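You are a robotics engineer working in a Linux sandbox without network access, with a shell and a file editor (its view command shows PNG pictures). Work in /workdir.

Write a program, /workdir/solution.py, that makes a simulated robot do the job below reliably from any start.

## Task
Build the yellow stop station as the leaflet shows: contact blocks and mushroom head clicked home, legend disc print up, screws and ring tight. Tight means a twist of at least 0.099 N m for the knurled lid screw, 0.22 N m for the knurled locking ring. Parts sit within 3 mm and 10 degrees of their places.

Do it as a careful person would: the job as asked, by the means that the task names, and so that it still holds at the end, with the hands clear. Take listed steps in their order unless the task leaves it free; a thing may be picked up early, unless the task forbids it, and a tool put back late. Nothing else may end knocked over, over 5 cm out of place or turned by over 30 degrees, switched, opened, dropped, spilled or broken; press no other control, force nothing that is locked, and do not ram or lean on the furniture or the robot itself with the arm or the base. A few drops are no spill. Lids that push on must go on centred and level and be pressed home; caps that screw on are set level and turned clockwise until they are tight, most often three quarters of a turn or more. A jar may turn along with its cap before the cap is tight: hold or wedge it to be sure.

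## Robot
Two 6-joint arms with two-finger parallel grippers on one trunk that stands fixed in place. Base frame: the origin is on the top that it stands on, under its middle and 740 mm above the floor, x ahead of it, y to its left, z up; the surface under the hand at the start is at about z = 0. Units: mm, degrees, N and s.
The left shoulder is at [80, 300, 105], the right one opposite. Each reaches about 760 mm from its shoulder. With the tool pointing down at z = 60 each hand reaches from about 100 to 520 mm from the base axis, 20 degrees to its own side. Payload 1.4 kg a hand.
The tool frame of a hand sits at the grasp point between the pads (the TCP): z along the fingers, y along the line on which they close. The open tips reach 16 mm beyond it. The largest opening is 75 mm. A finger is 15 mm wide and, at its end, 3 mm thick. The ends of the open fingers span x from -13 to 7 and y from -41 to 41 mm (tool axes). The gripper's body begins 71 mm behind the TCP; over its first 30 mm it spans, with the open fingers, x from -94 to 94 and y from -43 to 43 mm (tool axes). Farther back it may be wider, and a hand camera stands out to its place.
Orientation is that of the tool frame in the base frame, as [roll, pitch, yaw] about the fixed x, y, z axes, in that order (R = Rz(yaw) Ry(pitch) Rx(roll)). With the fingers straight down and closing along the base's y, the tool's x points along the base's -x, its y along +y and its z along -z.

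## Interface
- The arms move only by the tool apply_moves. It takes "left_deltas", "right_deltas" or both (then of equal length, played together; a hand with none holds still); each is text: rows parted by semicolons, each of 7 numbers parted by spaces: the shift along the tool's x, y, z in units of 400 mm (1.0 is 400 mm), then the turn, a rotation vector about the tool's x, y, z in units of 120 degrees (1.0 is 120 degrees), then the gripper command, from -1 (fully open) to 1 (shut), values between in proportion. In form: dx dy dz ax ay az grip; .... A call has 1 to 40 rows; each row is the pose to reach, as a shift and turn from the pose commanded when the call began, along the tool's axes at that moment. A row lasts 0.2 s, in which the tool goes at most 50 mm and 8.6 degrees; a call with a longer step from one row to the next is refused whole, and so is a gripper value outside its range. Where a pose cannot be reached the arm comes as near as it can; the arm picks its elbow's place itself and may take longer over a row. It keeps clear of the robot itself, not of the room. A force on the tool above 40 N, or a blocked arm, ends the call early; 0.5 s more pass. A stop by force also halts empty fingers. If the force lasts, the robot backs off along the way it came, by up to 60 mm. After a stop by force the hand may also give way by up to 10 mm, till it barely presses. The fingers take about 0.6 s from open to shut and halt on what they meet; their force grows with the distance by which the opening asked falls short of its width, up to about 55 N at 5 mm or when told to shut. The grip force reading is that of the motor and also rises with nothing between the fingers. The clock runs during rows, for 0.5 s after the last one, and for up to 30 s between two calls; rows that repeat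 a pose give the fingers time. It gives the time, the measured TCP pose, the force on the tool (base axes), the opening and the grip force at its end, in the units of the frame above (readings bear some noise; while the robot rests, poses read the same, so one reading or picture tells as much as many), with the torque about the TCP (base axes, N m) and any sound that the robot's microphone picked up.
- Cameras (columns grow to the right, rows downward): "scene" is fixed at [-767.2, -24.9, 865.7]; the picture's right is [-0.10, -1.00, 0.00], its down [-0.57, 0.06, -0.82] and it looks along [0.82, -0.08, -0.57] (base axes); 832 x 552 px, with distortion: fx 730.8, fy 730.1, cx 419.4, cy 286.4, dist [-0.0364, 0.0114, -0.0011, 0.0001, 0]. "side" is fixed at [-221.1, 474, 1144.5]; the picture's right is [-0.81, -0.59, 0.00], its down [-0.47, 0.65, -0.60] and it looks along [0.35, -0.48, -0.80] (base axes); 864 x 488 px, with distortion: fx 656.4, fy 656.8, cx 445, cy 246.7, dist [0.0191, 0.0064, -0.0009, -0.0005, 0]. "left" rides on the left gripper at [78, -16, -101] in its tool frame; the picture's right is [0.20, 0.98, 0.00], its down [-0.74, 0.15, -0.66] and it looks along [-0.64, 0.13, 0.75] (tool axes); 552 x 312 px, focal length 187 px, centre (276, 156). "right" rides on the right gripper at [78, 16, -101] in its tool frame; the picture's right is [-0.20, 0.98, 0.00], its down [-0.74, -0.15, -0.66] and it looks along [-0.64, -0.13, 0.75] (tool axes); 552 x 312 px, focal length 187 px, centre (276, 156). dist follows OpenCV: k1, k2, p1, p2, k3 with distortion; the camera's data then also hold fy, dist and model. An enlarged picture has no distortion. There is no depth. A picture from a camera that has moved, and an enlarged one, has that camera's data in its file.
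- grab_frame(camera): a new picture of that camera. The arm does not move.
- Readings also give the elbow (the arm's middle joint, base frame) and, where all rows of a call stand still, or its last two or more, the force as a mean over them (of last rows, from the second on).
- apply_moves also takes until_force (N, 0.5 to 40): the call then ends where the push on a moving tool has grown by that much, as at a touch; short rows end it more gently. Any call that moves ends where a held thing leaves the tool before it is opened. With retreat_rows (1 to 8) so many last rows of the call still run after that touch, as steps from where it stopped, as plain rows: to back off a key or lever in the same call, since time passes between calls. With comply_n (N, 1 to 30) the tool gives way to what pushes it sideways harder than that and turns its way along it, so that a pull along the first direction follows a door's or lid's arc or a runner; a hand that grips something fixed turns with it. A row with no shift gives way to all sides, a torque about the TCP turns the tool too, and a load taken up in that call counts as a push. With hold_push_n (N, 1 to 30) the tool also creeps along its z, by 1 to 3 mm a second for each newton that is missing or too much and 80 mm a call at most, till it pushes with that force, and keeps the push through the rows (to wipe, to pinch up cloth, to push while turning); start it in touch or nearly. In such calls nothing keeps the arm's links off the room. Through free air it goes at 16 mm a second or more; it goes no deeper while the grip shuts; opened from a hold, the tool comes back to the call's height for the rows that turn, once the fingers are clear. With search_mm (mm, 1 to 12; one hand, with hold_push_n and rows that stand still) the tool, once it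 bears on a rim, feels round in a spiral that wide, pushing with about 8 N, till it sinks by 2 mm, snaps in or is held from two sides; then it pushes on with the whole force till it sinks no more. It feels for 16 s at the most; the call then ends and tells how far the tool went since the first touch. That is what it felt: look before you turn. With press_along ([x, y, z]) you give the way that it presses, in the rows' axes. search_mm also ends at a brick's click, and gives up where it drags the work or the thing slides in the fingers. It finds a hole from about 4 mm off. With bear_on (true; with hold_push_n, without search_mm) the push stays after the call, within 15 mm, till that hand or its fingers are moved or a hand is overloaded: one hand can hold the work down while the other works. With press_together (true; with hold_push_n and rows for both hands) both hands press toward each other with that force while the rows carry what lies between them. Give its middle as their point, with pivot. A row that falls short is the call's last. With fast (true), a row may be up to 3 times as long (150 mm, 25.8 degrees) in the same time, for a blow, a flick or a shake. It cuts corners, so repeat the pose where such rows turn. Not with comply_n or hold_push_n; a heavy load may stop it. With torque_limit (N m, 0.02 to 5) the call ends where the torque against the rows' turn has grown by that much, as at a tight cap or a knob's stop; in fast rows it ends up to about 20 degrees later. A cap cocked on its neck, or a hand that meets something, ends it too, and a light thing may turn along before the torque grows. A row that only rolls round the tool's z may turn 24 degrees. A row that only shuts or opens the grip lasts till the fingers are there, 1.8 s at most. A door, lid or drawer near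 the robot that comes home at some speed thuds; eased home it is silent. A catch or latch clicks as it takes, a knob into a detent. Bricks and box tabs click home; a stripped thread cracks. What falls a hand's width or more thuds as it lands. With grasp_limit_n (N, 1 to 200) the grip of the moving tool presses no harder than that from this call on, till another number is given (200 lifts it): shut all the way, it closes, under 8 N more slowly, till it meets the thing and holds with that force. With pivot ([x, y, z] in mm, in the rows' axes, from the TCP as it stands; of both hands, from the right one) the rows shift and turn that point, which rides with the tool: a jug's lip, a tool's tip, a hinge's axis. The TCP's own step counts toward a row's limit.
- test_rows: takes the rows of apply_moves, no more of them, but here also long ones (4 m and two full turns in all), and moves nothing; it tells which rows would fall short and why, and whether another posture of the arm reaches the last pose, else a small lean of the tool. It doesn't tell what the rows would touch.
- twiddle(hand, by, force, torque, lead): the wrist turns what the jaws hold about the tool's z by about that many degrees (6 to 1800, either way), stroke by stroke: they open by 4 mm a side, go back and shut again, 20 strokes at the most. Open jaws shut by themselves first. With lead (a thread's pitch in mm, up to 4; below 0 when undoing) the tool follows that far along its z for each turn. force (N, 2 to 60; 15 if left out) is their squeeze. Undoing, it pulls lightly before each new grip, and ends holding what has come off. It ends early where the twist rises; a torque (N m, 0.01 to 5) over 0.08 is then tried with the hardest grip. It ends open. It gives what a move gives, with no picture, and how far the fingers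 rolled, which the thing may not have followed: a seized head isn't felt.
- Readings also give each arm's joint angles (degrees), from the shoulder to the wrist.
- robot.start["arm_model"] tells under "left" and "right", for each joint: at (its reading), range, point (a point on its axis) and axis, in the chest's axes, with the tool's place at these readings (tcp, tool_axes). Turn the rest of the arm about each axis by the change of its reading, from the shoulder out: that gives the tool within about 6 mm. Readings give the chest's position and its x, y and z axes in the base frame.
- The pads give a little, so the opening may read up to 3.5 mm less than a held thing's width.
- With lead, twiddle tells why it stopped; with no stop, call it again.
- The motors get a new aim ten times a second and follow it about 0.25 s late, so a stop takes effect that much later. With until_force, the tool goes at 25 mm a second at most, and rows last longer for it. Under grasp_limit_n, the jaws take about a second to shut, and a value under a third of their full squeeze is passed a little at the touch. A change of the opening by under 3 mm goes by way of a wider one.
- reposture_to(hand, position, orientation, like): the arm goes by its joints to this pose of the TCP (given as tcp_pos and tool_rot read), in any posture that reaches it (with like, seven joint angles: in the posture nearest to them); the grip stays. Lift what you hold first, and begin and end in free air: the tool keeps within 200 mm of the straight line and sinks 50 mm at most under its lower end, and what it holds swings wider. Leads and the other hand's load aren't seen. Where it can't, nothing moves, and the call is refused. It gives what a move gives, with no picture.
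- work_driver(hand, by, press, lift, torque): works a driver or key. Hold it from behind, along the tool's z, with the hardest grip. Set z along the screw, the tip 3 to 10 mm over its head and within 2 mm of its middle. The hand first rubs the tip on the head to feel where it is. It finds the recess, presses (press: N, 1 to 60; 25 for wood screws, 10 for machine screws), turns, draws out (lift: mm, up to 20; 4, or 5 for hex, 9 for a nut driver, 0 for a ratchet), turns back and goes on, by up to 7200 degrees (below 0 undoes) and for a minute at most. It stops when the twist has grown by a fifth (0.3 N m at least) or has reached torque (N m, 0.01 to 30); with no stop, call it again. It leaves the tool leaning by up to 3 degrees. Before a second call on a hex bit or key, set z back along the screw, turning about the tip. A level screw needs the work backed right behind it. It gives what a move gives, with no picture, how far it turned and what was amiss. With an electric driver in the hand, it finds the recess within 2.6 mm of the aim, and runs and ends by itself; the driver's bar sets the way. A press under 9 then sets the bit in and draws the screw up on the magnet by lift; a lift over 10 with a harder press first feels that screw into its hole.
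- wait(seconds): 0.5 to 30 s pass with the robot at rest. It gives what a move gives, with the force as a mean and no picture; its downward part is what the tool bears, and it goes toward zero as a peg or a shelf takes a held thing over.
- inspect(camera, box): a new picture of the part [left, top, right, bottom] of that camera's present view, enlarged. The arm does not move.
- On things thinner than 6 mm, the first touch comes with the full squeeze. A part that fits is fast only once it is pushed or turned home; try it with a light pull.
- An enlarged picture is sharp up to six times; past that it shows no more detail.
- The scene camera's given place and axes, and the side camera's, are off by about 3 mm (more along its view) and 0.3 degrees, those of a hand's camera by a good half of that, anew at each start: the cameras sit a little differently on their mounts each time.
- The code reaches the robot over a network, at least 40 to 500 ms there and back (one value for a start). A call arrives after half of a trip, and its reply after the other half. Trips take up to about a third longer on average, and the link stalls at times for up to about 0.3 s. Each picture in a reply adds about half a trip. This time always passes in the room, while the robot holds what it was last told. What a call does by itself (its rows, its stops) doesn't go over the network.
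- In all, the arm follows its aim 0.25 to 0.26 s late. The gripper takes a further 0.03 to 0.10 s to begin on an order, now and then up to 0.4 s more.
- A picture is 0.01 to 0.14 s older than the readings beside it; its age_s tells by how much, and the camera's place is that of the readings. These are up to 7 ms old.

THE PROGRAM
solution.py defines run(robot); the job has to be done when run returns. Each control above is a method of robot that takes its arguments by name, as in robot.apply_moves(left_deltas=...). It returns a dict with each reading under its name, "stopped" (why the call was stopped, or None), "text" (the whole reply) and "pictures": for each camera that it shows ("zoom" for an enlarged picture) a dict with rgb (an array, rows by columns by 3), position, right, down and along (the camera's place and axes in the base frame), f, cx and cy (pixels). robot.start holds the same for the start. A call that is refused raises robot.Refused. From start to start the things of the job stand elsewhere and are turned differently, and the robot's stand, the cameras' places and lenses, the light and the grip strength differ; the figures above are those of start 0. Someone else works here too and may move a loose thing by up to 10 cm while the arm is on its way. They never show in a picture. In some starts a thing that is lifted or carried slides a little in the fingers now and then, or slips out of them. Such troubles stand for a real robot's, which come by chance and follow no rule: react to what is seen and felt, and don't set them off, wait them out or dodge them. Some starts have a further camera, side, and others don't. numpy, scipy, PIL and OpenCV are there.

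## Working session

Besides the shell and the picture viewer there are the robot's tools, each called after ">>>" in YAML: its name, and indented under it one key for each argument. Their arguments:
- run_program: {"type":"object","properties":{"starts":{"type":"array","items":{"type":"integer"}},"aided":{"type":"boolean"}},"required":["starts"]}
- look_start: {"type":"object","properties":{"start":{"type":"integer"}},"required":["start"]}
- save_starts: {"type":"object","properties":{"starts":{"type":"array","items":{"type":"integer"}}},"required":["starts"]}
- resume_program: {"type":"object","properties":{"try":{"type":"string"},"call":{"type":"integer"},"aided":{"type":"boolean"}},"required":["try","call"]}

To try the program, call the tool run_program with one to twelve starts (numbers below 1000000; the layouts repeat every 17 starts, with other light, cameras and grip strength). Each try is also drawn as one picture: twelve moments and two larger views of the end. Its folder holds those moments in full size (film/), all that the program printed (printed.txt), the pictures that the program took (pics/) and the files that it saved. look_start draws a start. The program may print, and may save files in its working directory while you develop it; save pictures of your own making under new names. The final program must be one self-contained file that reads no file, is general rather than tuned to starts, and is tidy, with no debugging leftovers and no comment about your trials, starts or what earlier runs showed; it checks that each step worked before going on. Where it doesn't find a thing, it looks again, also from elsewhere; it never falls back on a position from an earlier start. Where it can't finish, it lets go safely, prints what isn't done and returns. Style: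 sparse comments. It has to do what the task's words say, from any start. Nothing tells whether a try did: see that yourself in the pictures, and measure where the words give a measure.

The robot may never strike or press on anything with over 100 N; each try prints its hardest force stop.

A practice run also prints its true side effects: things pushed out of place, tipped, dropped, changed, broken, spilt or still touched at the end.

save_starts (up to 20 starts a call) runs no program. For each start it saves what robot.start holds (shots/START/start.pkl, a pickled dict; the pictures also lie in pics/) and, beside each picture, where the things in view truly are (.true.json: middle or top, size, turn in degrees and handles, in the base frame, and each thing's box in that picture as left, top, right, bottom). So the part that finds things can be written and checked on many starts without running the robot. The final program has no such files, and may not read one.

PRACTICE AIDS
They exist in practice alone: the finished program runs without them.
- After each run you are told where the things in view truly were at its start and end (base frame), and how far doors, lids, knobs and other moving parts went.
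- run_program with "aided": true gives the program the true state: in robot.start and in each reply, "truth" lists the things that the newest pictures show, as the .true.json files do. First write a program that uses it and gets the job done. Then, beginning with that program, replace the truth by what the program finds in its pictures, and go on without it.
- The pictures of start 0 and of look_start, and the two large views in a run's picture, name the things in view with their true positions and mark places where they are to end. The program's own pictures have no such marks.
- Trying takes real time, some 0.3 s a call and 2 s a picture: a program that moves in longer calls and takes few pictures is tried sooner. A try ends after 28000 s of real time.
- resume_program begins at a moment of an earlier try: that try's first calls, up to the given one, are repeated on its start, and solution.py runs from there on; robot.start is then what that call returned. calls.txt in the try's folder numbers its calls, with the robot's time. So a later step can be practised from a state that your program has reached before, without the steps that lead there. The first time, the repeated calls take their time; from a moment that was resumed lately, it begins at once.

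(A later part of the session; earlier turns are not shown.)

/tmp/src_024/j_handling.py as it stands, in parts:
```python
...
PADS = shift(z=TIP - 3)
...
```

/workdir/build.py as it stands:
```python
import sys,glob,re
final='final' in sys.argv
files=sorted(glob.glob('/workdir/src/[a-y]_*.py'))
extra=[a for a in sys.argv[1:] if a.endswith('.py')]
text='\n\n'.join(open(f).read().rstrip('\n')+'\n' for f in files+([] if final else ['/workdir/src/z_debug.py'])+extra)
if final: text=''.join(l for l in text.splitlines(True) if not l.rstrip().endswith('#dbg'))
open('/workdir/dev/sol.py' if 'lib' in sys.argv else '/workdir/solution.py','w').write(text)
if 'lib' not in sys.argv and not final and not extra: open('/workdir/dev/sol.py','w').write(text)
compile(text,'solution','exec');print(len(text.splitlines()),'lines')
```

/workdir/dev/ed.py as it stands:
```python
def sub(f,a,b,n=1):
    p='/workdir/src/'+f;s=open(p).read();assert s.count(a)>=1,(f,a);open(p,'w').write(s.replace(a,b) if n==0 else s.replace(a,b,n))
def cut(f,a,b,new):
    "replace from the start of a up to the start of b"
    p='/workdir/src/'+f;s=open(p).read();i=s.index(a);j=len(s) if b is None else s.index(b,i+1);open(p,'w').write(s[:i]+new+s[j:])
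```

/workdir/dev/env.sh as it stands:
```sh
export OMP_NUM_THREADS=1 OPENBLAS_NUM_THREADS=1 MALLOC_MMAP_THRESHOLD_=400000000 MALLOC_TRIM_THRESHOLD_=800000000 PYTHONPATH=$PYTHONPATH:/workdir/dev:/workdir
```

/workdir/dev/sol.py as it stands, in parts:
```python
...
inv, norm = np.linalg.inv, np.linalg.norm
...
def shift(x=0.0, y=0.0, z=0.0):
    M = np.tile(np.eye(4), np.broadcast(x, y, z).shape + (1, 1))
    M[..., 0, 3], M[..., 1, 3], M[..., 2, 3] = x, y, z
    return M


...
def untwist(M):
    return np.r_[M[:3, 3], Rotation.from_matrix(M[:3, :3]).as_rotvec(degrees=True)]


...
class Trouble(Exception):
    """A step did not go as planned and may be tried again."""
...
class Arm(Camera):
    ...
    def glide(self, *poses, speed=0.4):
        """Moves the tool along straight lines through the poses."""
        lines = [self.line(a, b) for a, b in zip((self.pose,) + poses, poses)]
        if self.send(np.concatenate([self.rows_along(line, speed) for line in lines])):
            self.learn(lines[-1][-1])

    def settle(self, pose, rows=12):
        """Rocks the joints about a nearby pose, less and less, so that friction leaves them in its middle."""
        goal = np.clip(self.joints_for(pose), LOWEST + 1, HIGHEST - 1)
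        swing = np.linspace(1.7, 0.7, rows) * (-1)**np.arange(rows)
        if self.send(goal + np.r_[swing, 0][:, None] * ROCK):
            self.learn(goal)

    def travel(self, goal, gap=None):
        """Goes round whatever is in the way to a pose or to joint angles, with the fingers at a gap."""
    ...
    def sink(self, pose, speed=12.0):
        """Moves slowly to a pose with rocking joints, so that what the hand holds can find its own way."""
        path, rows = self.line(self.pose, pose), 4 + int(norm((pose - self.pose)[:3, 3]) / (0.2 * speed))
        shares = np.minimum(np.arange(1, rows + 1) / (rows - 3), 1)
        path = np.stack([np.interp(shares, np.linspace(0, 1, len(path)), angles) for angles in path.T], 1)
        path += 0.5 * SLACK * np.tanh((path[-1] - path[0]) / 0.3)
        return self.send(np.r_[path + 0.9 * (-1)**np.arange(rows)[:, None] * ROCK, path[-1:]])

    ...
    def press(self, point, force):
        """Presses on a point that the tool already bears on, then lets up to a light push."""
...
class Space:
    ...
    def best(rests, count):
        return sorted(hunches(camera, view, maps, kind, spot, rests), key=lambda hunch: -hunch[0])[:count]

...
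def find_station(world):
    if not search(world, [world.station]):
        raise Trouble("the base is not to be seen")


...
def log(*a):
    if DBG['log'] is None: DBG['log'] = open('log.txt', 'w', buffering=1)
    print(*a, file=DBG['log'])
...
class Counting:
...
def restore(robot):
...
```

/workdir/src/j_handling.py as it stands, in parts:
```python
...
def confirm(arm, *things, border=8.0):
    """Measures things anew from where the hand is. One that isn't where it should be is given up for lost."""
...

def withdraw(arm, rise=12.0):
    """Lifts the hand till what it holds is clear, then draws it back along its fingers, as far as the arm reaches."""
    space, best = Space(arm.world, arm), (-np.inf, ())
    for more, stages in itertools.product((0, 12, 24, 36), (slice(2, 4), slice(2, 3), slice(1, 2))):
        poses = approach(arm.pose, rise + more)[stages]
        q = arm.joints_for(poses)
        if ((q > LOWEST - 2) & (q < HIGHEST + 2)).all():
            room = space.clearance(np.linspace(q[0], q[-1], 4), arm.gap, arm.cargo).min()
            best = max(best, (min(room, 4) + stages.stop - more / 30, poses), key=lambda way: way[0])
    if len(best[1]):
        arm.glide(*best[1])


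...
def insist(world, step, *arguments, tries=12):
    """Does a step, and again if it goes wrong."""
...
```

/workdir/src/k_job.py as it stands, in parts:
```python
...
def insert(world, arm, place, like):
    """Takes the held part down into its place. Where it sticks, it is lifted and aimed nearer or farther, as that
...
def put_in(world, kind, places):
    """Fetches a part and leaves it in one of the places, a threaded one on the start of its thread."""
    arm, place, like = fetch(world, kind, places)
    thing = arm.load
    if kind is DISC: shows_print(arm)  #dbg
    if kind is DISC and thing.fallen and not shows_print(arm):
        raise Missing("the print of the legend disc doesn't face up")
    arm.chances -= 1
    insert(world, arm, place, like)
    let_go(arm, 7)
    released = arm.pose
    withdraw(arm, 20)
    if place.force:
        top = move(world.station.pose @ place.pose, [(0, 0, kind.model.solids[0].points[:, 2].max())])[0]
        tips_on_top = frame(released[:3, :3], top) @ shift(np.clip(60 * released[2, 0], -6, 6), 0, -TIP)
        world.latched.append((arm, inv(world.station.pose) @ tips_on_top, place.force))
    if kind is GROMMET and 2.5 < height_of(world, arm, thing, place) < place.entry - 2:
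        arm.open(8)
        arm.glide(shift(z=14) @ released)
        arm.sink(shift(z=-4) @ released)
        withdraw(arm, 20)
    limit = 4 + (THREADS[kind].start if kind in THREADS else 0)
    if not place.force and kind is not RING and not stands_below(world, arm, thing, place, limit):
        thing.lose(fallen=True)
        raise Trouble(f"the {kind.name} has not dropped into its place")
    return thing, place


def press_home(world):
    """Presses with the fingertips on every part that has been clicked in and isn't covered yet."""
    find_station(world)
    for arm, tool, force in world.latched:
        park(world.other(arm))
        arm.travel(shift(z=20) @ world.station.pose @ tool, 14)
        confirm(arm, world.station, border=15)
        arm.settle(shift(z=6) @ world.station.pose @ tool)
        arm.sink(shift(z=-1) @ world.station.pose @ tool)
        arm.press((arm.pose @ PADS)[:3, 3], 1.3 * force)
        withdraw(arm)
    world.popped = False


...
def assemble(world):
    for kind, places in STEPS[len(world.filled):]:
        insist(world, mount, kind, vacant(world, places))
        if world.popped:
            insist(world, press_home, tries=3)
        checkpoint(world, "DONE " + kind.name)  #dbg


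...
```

```bash
cd /workdir && ls runs | grep "^03[7-9]\|^040"; cut -c1-330 runs/037_start1120/log.txt | head -40; tail -40 runs/037_start1120/solution.py
```

```text
037_start1120
038_start1107
039_start1107
040_start1116
0 ['right_tcp_pos: [364.0, -176.9, 56.4]', 'right_tool_rot: [-178.7, 18.2, 134.5]', 'right_contact_force: [-0.1, -0.1, -0.2]', 'right_ft_torque: [0.03, -0.06, 0.0]', 'right_finger_gap: 32.9', 'right_grasp_force: 52.6', 'heard: pop']
[{'name': 'contact block', 'centre': [366.0, -176.0, 35.0], 'size': [12.0, 34.0, 44.0], 'yaw': -44.0, 'tilt': 1, 'foot_top_z': [13.0, 57.0]}]
39.9 ['right_tcp_pos: [364.4, -177.1, 56.7]', 'right_tool_rot: [-178.7, 18.3, 134.6]', 'right_contact_force: [0.3, 0.2, -0.5]', 'right_ft_torque: [0.01, -0.05, 0.03]', 'right_finger_gap: 39.6', 'right_grasp_force: 0.1', 'heard: snap']
[{'name': 'contact block', 'centre': [366.0, -175.0, 35.0], 'size': [12.0, 34.0, 44.0], 'yaw': -44.0, 'tilt': 0, 'foot_top_z': [13.0, 57.0]}]
39.9 ['right_tcp_pos: [364.4, -177.1, 56.7]', 'right_tool_rot: [-178.7, 18.3, 134.6]', 'right_contact_force: [-0.4, -0.7, 1.3]', 'right_ft_torque: [0.01, -0.02, 0.05]', 'right_finger_gap: 39.6', 'right_grasp_force: 0.0']
[{'name': 'contact block', 'centre': [366.0, -175.0, 35.0], 'size': [12.0, 34.0, 44.0], 'yaw': -44.0, 'tilt': 0, 'foot_top_z': [13.0, 57.0]}]
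39.9 ['right_tcp_pos: [364.4, -177.1, 56.7]', 'right_tool_rot: [-178.7, 18.3, 134.6]', 'right_contact_force: [1.2, 0.0, 0.5]', 'right_ft_torque: [-0.03, 0.0, 0.02]', 'right_finger_gap: 39.6', 'right_grasp_force: 0.1']
[{'name': 'contact block', 'centre': [366.0, -175.0, 35.0], 'size': [12.0, 34.0, 44.0], 'yaw': -44.0, 'tilt': 0, 'foot_top_z': [13.0, 57.0]}]
    if DBG.get('hunch'): log('      hunch', kind.name, P[:3, 3], 'up %.1f yaw %.0f' % (P[2, 2], np.degrees(np.arctan2(P[1, 1], P[0, 1])) - 90), 'tpl %.2f sup %.2f' % (score, fit.support))
def debug_recognise(cam, view, kind, spot, others, pose, merit, rest):
    log('    rec', cam.name, kind.name, spot, 'merit %.2f' % merit, *([] if pose is None else [pose[:3, 3], 'up', pose[2, :3], 'ASKEW' * (rest is None)]))
    if DBG.get('rec'):
        os.makedirs('rec', exist_ok=True); DBG['r'] = DBG.get('r', 0) + 1
        pic = dict(rgb=view.rgb, f=view.focal, cx=view.centre[0] + .5, cy=view.centre[1] + .5)
        pickle.dump((cam.name, pic, cam.eye, cam.tone, kind.name, spot, [([(s.points, s.material, s.weight, s.crease) for s in m.solids], p) for m, p in others[-2:]], merit), open('rec/%03d.pkl' % DBG['r'], 'wb'))
def start_number(): return int(os.getcwd().split('start')[-1])
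def debug_world(robot):
    if robot.start.get('clock', 0) > 0 or 'pictures' not in robot.start or 'scene' not in robot.start['pictures']: return restore(robot)[0]
def debug_setup(w):
    if os.path.exists('/workdir/dev/noside') and start_number() % 2 == 0: w.fixed = w.fixed[:1]
    log('START', start_number(), 'layout', start_number() % 17, [c.name for c in w.fixed])
def debug_survey(w):
    exec(open('/workdir/dev/stub.py').read(), globals()); compare(w); checkpoint(w, 'survey')

def run(robot):
    robot = Counting(robot); world = debug_world(robot)
    if world is None: world = World(robot); debug_setup(world)
    try:
        if not any(arm.met for arm in world.arms): insist(world, survey, tries=3); debug_survey(world)
        assemble(world)
    except Trouble as trouble: print("Not done", trouble, len(world.filled))
    except Exception:
        import traceback; log('CRASH', traceback.format_exc()); print('CRASH')
    stand_clear(world)
    log("END", len(world.filled), "t=%.0f" % max(arm.reply["clock"] for arm in world.arms), "cpu %.0f" % time.process_time(), "rss %.0f" % (__import__("resource").getrusage(0).ru_maxrss / 1e3))


def run(robot):
    def show(r, n):
        log(n, [l for l in r['text'].split('\n') if l.startswith(('right_tcp', 'right_tool', 'right_contact', 'right_ft', 'right_finger', 'right_grasp', 'heard', 'stopped'))])
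    def pic(n):
        r = robot.inspect(camera='right', box=[170, 20, 380, 140]); Image.fromarray(r['pictures']['zoom']['rgb']).save('z%d.png' % n)
        T = r['truth']; T = T if isinstance(T, list) else T.get('things', T)
        log([t for t in T if 'block' in t['name'] and t['centre'][2] > 25])
    show(robot.wait(seconds=0.5), 0); pic(0)
    for k, gap in enumerate((39.9,)):
        for j in range(3):
            r = robot.apply_moves(right_deltas='0 0 0 0 0 0 %f' % (1 - gap / 37.5)); show(r, gap); pic(1 + j)
```

```bash
cd /workdir && grep -n "" runs/057_start4030/log.txt | sed -n '45,100p' | cut -c1-200; sed -n 70,100p runs/057_start4030/calls.txt
```

```text
45:  fit016 right base ok s=0.96 z=0.9 len=850 [-0.1   1.02 -0.38  0.11 -0.02 -0.11]  
46:    rec right red block [ 282. -369.   22.] merit 0.97 [ 282.19 -385.51   -0.09] up [-0. -0.  1.] 
47:  fit017 right red block ok s=0.96 z=0.2 len=204 [ 0.14  0.15  0.03 -0.04  0.02 -0.06]  
48:    rec right ring [ 525. -243.   10.] merit 0.00
49:    rec right ring [ 228. -582.   10.] merit 0.00
50:    rec right ring [ 234. -258.   10.] merit 0.89 [ 234.8  -249.03   -0.18] up [0. 0. 1.] 
51:  fit018 right ring ok s=0.82 z=0.1 len=136 [ 0.04  0.06 -0.08  0.03 -0.02 -0.  ]  
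52:  fit019 right base ok s=0.93 z=1.4 len=807 [ 1.14 -0.83  0.59 -0.   -0.07  0.17]  
53:    best_of holder [0.09 0.14 0.55 0.58 0.2  0.08 0.07 0.04 0.03 0.02]
54:  fit020 scene holder ok s=0.58 z=1.1 len=197 [-0.22  1.07  0.83  0.03  0.19 -1.62]  
55:    best_of holder [0.11 0.14 0.74 0.76 0.75 0.26 0.16 0.11 0.12 0.1 ]
56:  fit021 right holder ok s=0.76 z=1.5 len=233 [ 0.44 -2.26  1.55 -0.25  0.03 -1.83]  
57:SURVEY 1 [-1. -3.  0.] t=45 n=61 base 0/0 lid 1/1 lege 1/0 mush 1/0 red  1/0 red  2/0 gree 2/1 scre 1/0 scre 1/0 grom 1/0 grom 2/1 ring 1/0 hold 3/0 leaf 15/0
58:CHECKPOINT 61 survey t=45
59:  plan red block [ 514.71 -124.77   -0.  ] right total 5.4 direct lean 22 w 33.6 0.4 None tilt -0.00 up [ 0. -0.  1.] 
60:    rec right red block [ 514.71 -124.76   21.5 ] merit 0.99 [ 515.16 -121.95    2.88] up [0.01 0.   1.  ] 
61:  fit022 right red block ok s=0.98 z=1.9 len=168 [ 1.25  2.35  3.22  0.01 -0.33  0.11]  
62:  fit023 right red block ok s=0.94 z=1.3 len=166 [ 0.12 -0.42  0.48  0.02 -0.28 -0.03]  
63:  at grasp [1.73 0.47 1.9 ]
64:  at grasp [1.35 0.25 0.74]
65:  shut 32.9 33.6 54.9
66:  fit024 right red block(held) ok s=0.93 z=1.0 len=158 [ 0.16  0.28 -0.38  0.32 -0.72 -0.3 ]  
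67:  target 0 4.5
68:  fit025 right base ok s=0.95 z=0.8 len=640 [ 0.89  0.39 -0.14  0.11 -0.12  0.04]  
69:  fit026 right red block(held) ok s=0.91 z=0.3 len=165 [-0.01  0.01 -0.    0.03 -0.09 -0.02]  
70:  fit027 right base ok s=0.95 z=1.7 len=630 [-1.28  0.55  0.2   0.04  0.03 -0.15]  
71:  fit028 right red block(held) ok s=0.91 z=0.2 len=162 [-0.01 -0.01  0.01  0.01 -0.05 -0.03]  
72:  fit029 right base ok s=0.92 z=0.7 len=431 [ 0.35 -0.39  0.14  0.05 -0.05  0.01]  
73:  fit030 right red block(held) ok s=0.91 z=0.3 len=144 [-0.01 -0.02  0.03  0.   -0.01  0.03]  
74:  miss [-1.06  0.66 10.89  0.    0.05  0.19]
75:  fit031 right base ok s=0.94 z=0.6 len=413 [ 0.44 -0.16 -0.03  0.02 -0.01  0.03]  
76:  fit032 right red block(held) ok s=0.93 z=0.2 len=142 [-0.01 -0.02  0.02  0.   -0.    0.  ]  
77:  miss [-1.05 -0.81  9.86 -0.15  0.12 -0.29]
78:  fit033 right base ok s=0.93 z=0.2 len=408 [ 0.12 -0.06  0.04  0.01 -0.    0.01]  
79:  fit034 right red block(held) ok s=0.93 z=0.2 len=135 [-0.01 -0.01  0.02  0.   -0.01  0.03]  
80:  miss [ 0.1  -0.86 10.13 -0.16  0.13 -0.14]
81:  SOUND right 89.7 ['heard: snap']
82:  press 14 F [0.22, 1.05, 16.12] z 60.7 ['heard: snap']
83:  fit035 right base ok s=0.91 z=0.7 len=416 [ 0.29  0.17 -0.08  0.03 -0.02  0.03]  
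84:  fit036 right red block(held) ok s=0.91 z=0.2 len=102 [0.   0.01 0.02 0.02 0.02 0.01]  
85:  lowered 0 [-0.44  0.16 -0.22  0.    0.16  0.1 ] True
86:  SOUND right 95.0 ['heard: pop']
87:  fit037 right base ok s=0.91 z=1.3 len=638 [-0.92  0.01  0.62 -0.05  0.08 -0.04]  
88:  SOUND right 105.2 ['heard: snap']
89:  press 18.2 F [1.16, -0.28, 19.47] z 66.4 ['heard: snap']
90:  SOUND right 108.6 ['heard: pop']
91:CHECKPOINT 98 DONE red block t=109
92:  plan green block [326.06 -84.67  -0.  ] right total 4.5 direct lean 12 w 33.6 0 None tilt -0.00 up [-0.  0.  1.] 
93:    rec right green block [326.06 -84.66  21.5 ] merit 0.97 [326.64 -82.45   1.65] up [-0. -0.  1.] 
94:  fit038 right green block ok s=0.94 z=2.3 len=173 [-0.59 -2.13  0.97 -0.1   0.06  0.02]  
95:  fit039 right green block ok s=0.89 z=1.8 len=169 [-0.65 -0.06  0.84 -0.03  0.11 -0.1 ]  
96:  fit040 right green block ok s=0.91 z=0.7 len=171 [-0.19  0.34  0.21  0.02  0.02 -0.1 ]  
97:  fit041 right green block ok s=0.92 z=0.6 len=172 [ 0.34 -0.14  0.08 -0.    0.04  0.04]  
98:  at grasp [ 0.05 -0.12  1.38]
99:  at grasp [0.46 0.21 0.33]
100:  shut 33.2 33.6 54.9
70 59.8 s apply_moves
71 60.8 s apply_moves
72 63.0 s apply_moves
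73 63.1 s inspect
74 68.3 s apply_moves
75 68.4 s inspect
76 70.6 s apply_moves
77 70.7 s inspect
78 73.9 s apply_moves
79 77.1 s apply_moves
80 77.1 s inspect
81 80.7 s apply_moves
82 80.8 s inspect
83 84.4 s apply_moves
84 84.5 s inspect
85 87.1 s apply_moves
86 89.7 s apply_moves
87 90.9 s apply_moves
88 91.0 s inspect
89 92.4 s apply_moves
90 95.0 s apply_moves
91 96.0 s apply_moves
92 97.0 s apply_moves
93 97.1 s inspect
94 100.6 s apply_moves
95 102.6 s apply_moves
96 105.2 s apply_moves
97 106.4 s apply_moves
98 108.6 s apply_moves
99 108.8 s inspect
100 111.4 s apply_moves
```

```bash
cd /workdir && cat runs/*/log.txt | grep -o "heard:[^']*" | sort | uniq -c; for r in 046_start2015 049_start3006 041_start1114 036_start1120; do echo == $r; grep -A14 "pop" runs/$r/log.txt | grep -v "fit[0-9]" | cut -c1-200; done
```

```text
     16 heard: pop
    600 heard: snap
      3 heard: thud
== 046_start2015
  SOUND left 248.8 ['heard: pop']
  press 18.2 F [-0.55, -0.66, 18.15] z 65.1 []
  press 18.2 F [0.37, 0.08, 19.52] z 65.4 []
  SOUND left 287.9 ['heard: snap']
  press 18.2 F [1.49, -0.63, 19.84] z 65.3 ['heard: snap']
CHECKPOINT 188 DONE red block t=292
  plan grommet [449.38 146.38  -0.01] left total 4.4 direct lean 12 w 21 0 None tilt 0.00 up [-0. -0.  1.] 
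    rec left grommet [449.38 146.38   9.39] merit 0.89 [449.44 146.6    0.1 ] up [-0.01 -0.    1.  ] 
  at grasp [-0.18 -0.56  1.68]
  at grasp [-0.83 -0.01  0.7 ]
== 049_start3006
  SOUND right 242.8 ['heard: pop']
  SOUND right 256.1 ['heard: snap']
  press 18.2 F [1.42, 0.13, 19.77] z 65.6 ['heard: snap']
  press 18.2 F [1.57, 0.41, 19.48] z 65.3 []
CHECKPOINT 203 DONE green block t=273
  plan red block [235.88 -80.44   5.83] left total 13.3 via table lean -40 w 33.6 0 None tilt -0.00 up [-1. -0.  0.] 
    rec left base [ 495. -567.   30.] merit 0.00
    rec left base [ 606. -336.   30.] merit 0.00
    rec left base [ 327. -402.   30.] merit 0.00
    rec left lid [ 678. -366.   25.] merit 0.00
== 041_start1114
  SOUND left 402.8 ['heard: pop']
  press 18.2 F [0.49, -0.69, 17.43] z 66.4 []
  press 18.2 F [-0.59, -0.11, 18.81] z 66.4 []
  SOUND left 444.3 ['heard: snap']
  press 18.2 F [1.22, -1.18, 18.53] z 66.4 ['heard: snap']
CHECKPOINT 262 DONE red block t=448
  plan grommet [456.03 148.3    0.  ] left total 4.4 direct lean 12 w 21 0 None tilt 0.00 up [-0. -0.  1.] 
    rec left grommet [456.03 148.3    9.4 ] merit 0.90 [455.2  148.74   0.26] up [-0.01 -0.    1.  ] 
  at grasp [ 0.87 -1.05  1.59]
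== 036_start1120
  SOUND right 123.2 ['heard: pop']
CHECKPOINT 91 DONE red block t=126
  plan green block [ 502.8  -128.22   -0.03] right total 4.8 direct lean 22 w 33.6 0 None tilt 0.00 up [-0. -0.  1.] 
    rec right green block [ 502.79 -128.22   21.57] merit 0.96 [ 502.67 -130.26   -0.  ] up [-0.01  0.    1.  ] 
  at grasp [-1.    1.53 -0.8 ]
  shut 32.8 33.6 52.7
  target 0 5.2
```

```bash
cd /workdir && . dev/env.sh && cp -r src old/src_ctx11 && python3 - <<'E'
import sys; sys.path.insert(0,'dev')
from ed import *
sub('j_handling.py','''def withdraw(arm, rise=12.0):
    """Lifts the hand till what it holds is clear, then draws it back along its fingers, as far as the arm reaches."""''',
'''def withdraw(arm, rise=12.0, gently=False):
    """Lifts the hand till what it holds is clear, then draws it back along its fingers, as far as the arm reaches."""''')
sub('j_handling.py','''    if len(best[1]):
        arm.glide(*best[1])
''','''    poses = list(best[1])
    if poses and gently:
        arm.sink(poses.pop(0))
    if poses:
        arm.glide(*poses)
''')
sub('k_job.py','''    released = arm.pose
    withdraw(arm, 20)
''','''    released = arm.pose
    withdraw(arm, 20, gently=True)
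''')
sub('k_job.py','''    find_station(world)
    for arm, tool, force in world.latched:''','''    find_station(world)
    world.popped = False
    for arm, tool, force in world.latched:''')
sub('k_job.py','''        withdraw(arm)
    world.popped = False
''','''        withdraw(arm, gently=True)
    if world.popped:
        raise Trouble("a part doesn't stay in its catch")
''')
sub('k_job.py','''        if world.popped:
            insist(world, press_home, tries=3)''','''        if world.popped:
            print("a part was heard to pop out of its catch")
            insist(world, press_home, tries=6)''')
E
cat > dev/x40.py <<'E'


def run(robot):
    robot = Counting(robot); world = restore(robot)[0]
    arm, tool, force = world.latched[0]
    def rel(): return untwist(inv(world.station.pose @ tool) @ arm.pose)
    for gently in (False, True, False, True, False, True, False, True):
        arm.travel(shift(z=20) @ world.station.pose @ tool, 14)
        confirm(arm, world.station, border=15)
        arm.settle(shift(z=6) @ world.station.pose @ tool)
        arm.sink(shift(z=-1) @ world.station.pose @ tool); log('down', rel())
        arm.press((arm.pose @ PADS)[:3, 3], 1.3 * force); log('pressed', rel(), arm.joints)
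        world.popped = False
        withdraw(arm, gently=gently)
        log('RESULT gently', gently, 'popped', world.popped)
E
python3 build.py dev/x40.py && echo /workdir/runs/057_start4030/ck_98.pkl > dev/resume.txt && ls runs/057_start4030/ck_98.pkl
```

```text
2337 lines
runs/057_start4030/ck_98.pkl
```

>>> resume_program:
  try: "057_start4030"
  call: 98

```text
start 4030: the program crashed; ended at 108 s after 0 calls; force stops 0; side effects: none; picture: runs/062_start4030/film.png
truly, at the start (base frame, mm): stop station base middle [392.0, -185.0, 24.0], turned -45.0 degrees; cable grommet middle [581.0, -196.0, 10.0], turned 150.0 degrees; cable grommet middle [208.0, -38.0, 10.0], turned 84.0 degrees; stop station lid middle [525.0, -410.0, 30.0], turned -124.0 degrees; legend disc middle [599.0, -309.0, 31.0], turned -46.0 degrees; contact block middle [513.0, -127.0, 22.0], turned -154.0 degrees; contact block middle [324.0, -86.0, 22.0], turned -11.0 degrees; contact block middle [281.0, -386.0, 22.0], turned -140.0 degrees; knurled lid screw middle [604.0, -508.0, 8.0], turned 141.0 degrees; knurled lid screw middle [442.0, -325.0, 8.0], turned -145.0 degrees; knurled locking ring middle [234.0, -251.0, 5.0], turned -129.0 degrees; mushroom head middle [138.0, -163.0, 11.0], turned 139.0 degrees; screw holder middle [568.0, -277.0, 18.0], turned -46.0 degrees; stop station leaflet middle [546.0, 38.0, 133.0], turned -45.0 degrees
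truly, at the end (base frame, mm): stop station base middle [392.0, -185.0, 24.0], turned -45.0 degrees; cable grommet middle [581.0, -196.0, 10.0], turned 150.0 degrees; cable grommet middle [208.0, -38.0, 10.0], turned 84.0 degrees; stop station lid middle [525.0, -410.0, 30.0], turned -124.0 degrees; legend disc middle [599.0, -309.0, 31.0], turned -46.0 degrees; contact block middle [380.0, -173.0, 35.0], turned 136.0 degrees; contact block middle [324.0, -86.0, 22.0], turned -11.0 degrees; contact block middle [281.0, -386.0, 22.0], turned -140.0 degrees; knurled lid screw middle [604.0, -508.0, 8.0], turned 141.0 degrees; knurled lid screw middle [442.0, -325.0, 8.0], turned -145.0 degrees; knurled locking ring middle [234.0, -251.0, 5.0], turned -129.0 degrees; mushroom head middle [138.0, -163.0, 11.0], turned 139.0 degrees; screw holder middle [568.0, -277.0, 18.0], turned -46.0 degrees; stop station leaflet middle [546.0, 38.0, 133.0], turned -45.0 degrees
Traceback (most recent call last):
  File "solution.py", line 2330, in run
    arm.travel(shift(z=20) @ world.station.pose @ tool, 14)
    ~~~~~~~~~~^^^^^^^^^^^^^^^^^^^^^^^^^^^^^^^^^^^^^^^^^^^^^
  File "solution.py", line 796, in travel
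    path = Space(self.world, self).route(np.clip(goal, LOWEST + 1, HIGHEST - 1), self.gap, self.cargo)
           ~~~~~^^^^^^^^^^^^^^^^^^
  File "solution.py", line 1043, in __init__
    there = not thing.lost or thing is world.station and thing.anchor is not None
                ^^^^^^^^^^
AttributeError: 'Thing' object has no attribute 'lost'. Did you mean: 'last'?
```

```bash
cd /workdir && . dev/env.sh && cat src/d_world.py && sed -i 's/^    arm, tool, force = world.latched\[0\]/    for t in world.things: t.lost = t.anchor is None\n&/' dev/x40.py && python3 build.py dev/x40.py
```

```text
# ---------------------------------------------------------------------------------------------- the estimate

ONE_SLOT_OFF = shift(np.array([17, -17]))  # where the ribs of the base match its picture as well


class Trouble(Exception):
    """A step did not go as planned and may be tried again."""


class Missing(Trouble):
    """A thing was not found from any viewpoint."""


class Belief:
    """One Gaussian over all unknown offsets and twists."""

    def __init__(self):
        self.mean, self.covariance = np.zeros(0), np.zeros((0, 0))

    def add(self, sigmas):
        index = len(self.mean) + np.arange(len(sigmas))
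        self.mean, self.covariance = np.pad(self.mean, (0, len(sigmas))), np.pad(self.covariance, (0, len(sigmas)))
        self.covariance[index, index] = np.square(sigmas)
        return index

    def fade(self, index, keep, covariance):
        self.mean[index] *= keep
        self.covariance[index] *= keep
        self.covariance[:, index] *= keep
        self.covariance[np.ix_(index, index)] += (1 - keep**2) * covariance

    def widen(self, index, covariance):
        self.covariance[np.ix_(index, index)] += covariance

    def matrix(self, terms):
        J = np.zeros((6, len(self.mean)))
        for index, block in terms:
            J[:, index] += block
        return J

    def predict(self, terms):
        J = self.matrix(terms)
        return J @ self.covariance @ J.T + 1e-4 * np.eye(6)

    def observe(self, row, miss, sigma):
        pull = self.covariance @ row
        self.mean += pull * miss / (row @ pull + sigma**2)
        self.covariance -= np.outer(pull, pull) / (row @ pull + sigma**2)

    def update(self, terms, fit):
        before = self.predict(terms)
        gain = self.covariance @ self.matrix(terms).T @ inv(before)
        self.mean += gain @ untwist(inv(fit.guess) @ fit.pose)
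        self.covariance -= gain @ (before - fit.covariance) @ gain.T
        self.covariance = (self.covariance + self.covariance.T) / 2


def between_pads(local, sigmas):
    """Covariance, in a held part's own axes, of errors that are given about the pads."""
    A = adjoint(inv(local) @ PADS)
    return A @ np.diag(np.square(sigmas)) @ A.T


class Thing:
    """lost: its pose, if it has one, is only where it was last. fallen: it may lie any way up.
    askew: it doesn't rest squarely on the table."""

    def __init__(self, belief, kind):
        self.belief, self.kind, self.model, self.bodies = belief, kind, kind.model, kind.bodies
        self.index, self.anchor, self.hand = belief.add(np.zeros(6)), None, None
        self.free = np.outer(*[[1, 1, 1, 1, 1, not kind.round]] * 2)
        self.lost, self.fallen, self.askew = True, False, False

    def put(self, pose, covariance, hand=None, askew=False):
        self.anchor, self.hand, self.lost, self.askew = pose, hand, False, askew
        self.belief.fade(self.index, 0, covariance * self.free)

    def loosen(self, covariance):
        self.belief.widen(self.index, covariance * self.free)

    def lose(self, fallen=False):
        self.anchor, self.hand, self.lost = self.pose, None, True
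        self.fallen |= fallen

    @property
    def leeway(self):
        """How it may have shifted unseen."""
        if self.hand:
            return self.free * between_pads(self.local, [2.5, 0.4, 2.5, 1.5, 7, 1.5])
        return self.free * (spread(self.pose, 3, 3, 8, 8) if self.askew else spread(self.pose, 4, 0.1, 0.1, 6))

    @property
    def local(self):
        """The pose in the hand that holds it, else in the base frame."""
        self.anchor = self.anchor @ twist(self.belief.mean[self.index])
        self.belief.mean[self.index] = 0
        return self.anchor

    @property
    def pose(self):
        return self.hand.pose @ self.local if self.hand else self.local

    @property
    def middle(self):
        return move(self.pose, [self.model.middle])[0]


class Camera:
    """A fixed camera. Its true pose is the given one times a small unknown twist."""

    def __init__(self, world, name, sigmas=(3, 3, 8, 0.3, 0.3, 0.3)):
        self.world, self.belief, self.name = world, world.belief, name
        picture = world.robot.start["pictures"][name]
        self.given, self.whole, self.mount = picture_pose(picture), View(picture), self.belief.add(sigmas)
        self.tone = None

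    @property
    def eye(self):
        return self.given @ twist(self.belief.mean[self.mount])

    def terms(self, pose, hand=None):
        """How the unknowns act on where a thing at this pose appears."""
        return [(self.mount, -adjoint(inv(pose) @ self.eye))]

    def shoot(self, low=0, high=1e4):
        """A picture enlarged on a box of pixels."""
        size = self.whole.size
        span = size * np.clip(((high - low) / size).max(), 1 / 6, 1)
        corner = np.clip((low + high - span) / 2, 0, size - span)
        reply = self.world.robot.inspect(camera=self.name, box=[int(round(v)) for v in (*corner, *(corner + span))])
        return View(reply["pictures"]["zoom"])

    def shoot_at(self, points, border):
        X = move(inv(self.eye), points)
        pixels, border = self.whole.project(X), border * self.whole.focal / max(X[:, 2].mean(), 50) + 4
        return self.shoot(np.maximum(pixels.min(0) - border, 0), np.minimum(pixels.max(0) + border, self.whole.size))

    def doubt(self, thing):
        """By how many mm a thing may appear beside where it is expected."""
        spread = self.belief.predict(self.terms(thing.pose, thing.hand) + [(thing.index, np.eye(6))])[:3, :3]
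        ray = inv(thing.pose)[:3] @ self.eye[:, 3]
        return np.sqrt(np.trace(spread) - ray @ spread @ ray / (ray @ ray))

    def around(self, *things):
        """Models and poses in the view of all but these things."""
        others = [(t.model, t.pose) for t in self.world.known() if t not in things]
        others += [(finger_model(arm.gap), arm.pose) for arm in self.world.arms]
        return [(model, inv(self.eye) @ pose) for model, pose in others]

    def behind(self, point, *things):
        """Where the ray through a point first meets the table or a thing other than these, and the material there."""
        eye = self.eye
        ray = move(inv(eye), [point])
        hits = [(eye[2, 3] / (eye[2, 3] - point[2]), "table")]
        for model, pose in self.around(*things):
            depth, solid, _ = model.cast(pose, ray)
            hits.append((depth[0], model.solids[solid[0]].material))
        depth, material = min(hits)
        return move(eye, depth * ray)[0], material

    def loosen(self):
        """Allows for a larger error in where the camera is."""

    def measure(self, view, thing, start=None):
        """Fits the thing in the view, allowing that it has shifted, and updates the belief if it is there."""
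        terms, strict = self.terms(thing.pose, thing.hand) + [(thing.index, np.eye(6))], self.belief.covariance.copy()
        guess, others = inv(self.eye) @ thing.pose, self.around(thing)
        start, blur = None if start is None else inv(self.eye) @ start, 0.8 if thing.hand else 0.2
        fit = first = Fit(view, thing.model, guess, self.belief.predict(terms), others, start, blur)
        if thing.hand and fit.length < 15:
            return True  # it is out of sight behind the work
        if fit.support < 0.8 or fit.surprise > 4:
            thing.loosen(thing.leeway)
            if not thing.hand:
                self.loosen()
            starts = [start] + list(fit.pose @ ONE_SLOT_OFF) * (thing is self.world.station and fit.support < 0.72)
            loose = max((Fit(view, thing.model, guess, self.belief.predict(terms), others, pose, blur)
                         for pose in starts), key=lambda fit: fit.support)
            if loose.support > fit.support + (-0.02 if fit.surprise > 4 else 0.15 if thing.hand else 0.07):
                fit = loose
        lenience = (fit is first) * (0.28 if thing.hand else 0.12) + 0.04 * min(self.world.setbacks, 3)
        good = fit.support > thing.kind.least * (1 - lenience) and fit.surprise < 6
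        if fit is first or not good:
            self.belief.covariance = strict
        if good:
            self.belief.update(terms, fit)
        debug_fit(self, view, thing, fit, good, fit is not first)  #dbg
        return good

    def view_of(self, *things, border=8.0):
        return self.shoot_at(np.concatenate([move(t.pose, t.model.points[t.model.sharp]) for t in things]), border)

    def best_of(self, view, thing, poses, covariance, handicaps=0.0):
        """Of the fits from several poses the best one, as its support and its pose."""
        others = self.around(thing)
        fits = [Fit(view, thing.model, seen, covariance, others, seen) for seen in inv(self.eye) @ np.array(poses)]
        log("    best_of", thing.kind.name, np.array([fit.support for fit in fits]))  #dbg
        fit = fits[np.argmax(np.array([fit.support for fit in fits]) - handicaps)]
        debug_fit(self, view, thing, fit, True)  #dbg
        return fit.support, self.eye @ fit.pose
2338 lines
```

>>> resume_program:
  try: "057_start4030"
  call: 98

```text
start 4030: the program ran to its end; ended at 215 s after 60 calls; force stops 0; side effects: none; picture: runs/063_start4030/film.png
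truly, at the start (base frame, mm): stop station base middle [392.0, -185.0, 24.0], turned -45.0 degrees; cable grommet middle [581.0, -196.0, 10.0], turned 150.0 degrees; cable grommet middle [208.0, -38.0, 10.0], turned 84.0 degrees; stop station lid middle [525.0, -410.0, 30.0], turned -124.0 degrees; legend disc middle [599.0, -309.0, 31.0], turned -46.0 degrees; contact block middle [513.0, -127.0, 22.0], turned -154.0 degrees; contact block middle [324.0, -86.0, 22.0], turned -11.0 degrees; contact block middle [281.0, -386.0, 22.0], turned -140.0 degrees; knurled lid screw middle [604.0, -508.0, 8.0], turned 141.0 degrees; knurled lid screw middle [442.0, -325.0, 8.0], turned -145.0 degrees; knurled locking ring middle [234.0, -251.0, 5.0], turned -129.0 degrees; mushroom head middle [138.0, -163.0, 11.0], turned 139.0 degrees; screw holder middle [568.0, -277.0, 18.0], turned -46.0 degrees; stop station leaflet middle [546.0, 38.0, 133.0], turned -45.0 degrees
truly, at the end (base frame, mm): stop station base middle [392.0, -185.0, 24.0], turned -45.0 degrees; cable grommet middle [581.0, -196.0, 10.0], turned 150.0 degrees; cable grommet middle [208.0, -38.0, 10.0], turned 84.0 degrees; stop station lid middle [525.0, -410.0, 30.0], turned -124.0 degrees; legend disc middle [599.0, -309.0, 31.0], turned -46.0 degrees; contact block middle [380.0, -173.0, 35.0], turned 136.0 degrees; contact block middle [324.0, -86.0, 22.0], turned -11.0 degrees; contact block middle [281.0, -386.0, 22.0], turned -140.0 degrees; knurled lid screw middle [604.0, -508.0, 8.0], turned 141.0 degrees; knurled lid screw middle [442.0, -325.0, 8.0], turned -145.0 degrees; knurled locking ring middle [234.0, -251.0, 5.0], turned -129.0 degrees; mushroom head middle [138.0, -163.0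, 11.0], turned 139.0 degrees; screw holder middle [568.0, -277.0, 18.0], turned -46.0 degrees; stop station leaflet middle [546.0, 38.0, 133.0], turned -45.0 degrees
```

```bash
cd /workdir && grep -v "fit[0-9]" runs/063_start4030/log.txt | cut -c1-200
```

```text
down [ 1.04  0.76  1.12 -0.25 -0.15 -0.3 ]
  press 18.2 F [1.25, 0.04, 19.84] z 66.3 []
pressed [ 2.21  0.72  1.18 -0.1   0.02 -0.51] [ 23.49  17.45  96.39  63.03 108.69  63.38]
RESULT gently False popped False
down [ 0.69  0.1  -0.02 -0.08  0.13 -0.03]
  press 18.2 F [-0.17, -0.29, 18.65] z 66.7 []
pressed [ 1.68 -1.01  1.06  0.24  0.41 -0.07] [ 23.19  17.46  96.34  63.51 108.44  63.67]
RESULT gently True popped False
down [-0.07  0.75  0.28 -0.44 -0.03  0.37]
  press 18.2 F [1.78, 0.66, 19.93] z 66.5 []
pressed [ 0.83  0.06  1.51 -0.36  0.15  0.25] [ 23.09  17.1   96.85  62.61 108.41  63.66]
RESULT gently False popped False
down [ 0.25  0.77 -0.54 -0.28 -0.08 -0.2 ]
  press 18.2 F [1.55, -0.35, 19.8] z 66.7 []
pressed [ 2.21  0.47  0.84  0.01  0.3  -0.34] [ 23.37  17.56  96.23  63.34 108.48  63.52]
RESULT gently True popped False
down [ 0.99  0.4   0.47 -0.28  0.02 -0.19]
  press 18.2 F [0.43, 0.05, 19.6] z 66.7 []
pressed [ 2.48  0.01  0.76 -0.11  0.21 -0.31] [ 23.4   17.32  96.54  63.13 108.52  63.51]
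RESULT gently False popped False
down [-0.12  0.99 -1.48 -0.46  0.06  0.17]
  press 18.2 F [-1.28, -0.95, 18.5] z 66.7 []
pressed [ 2.67 -0.11  0.36  0.16  0.41 -0.16] [ 23.4   17.54  96.16  63.64 108.44  63.78]
RESULT gently True popped False
down [ 0.23 -0.43  0.8  -0.29 -0.06  0.08]
  press 18.2 F [1.73, 0.24, 19.73] z 66.7 []
pressed [ 1.07 -0.77  1.21 -0.15  0.02 -0.12] [ 23.2   17.14  96.79  62.88 108.66  63.47]
RESULT gently False popped False
down [-0.01  1.18  0.07 -0.31  0.   -0.02]
  press 18.2 F [-0.15, -0.5, 19.44] z 66.8 []
pressed [ 1.58 -0.06  1.06 -0.03  0.38 -0.16] [ 23.19  17.46  96.35  63.27 108.34  63.5 ]
RESULT gently True popped False
```

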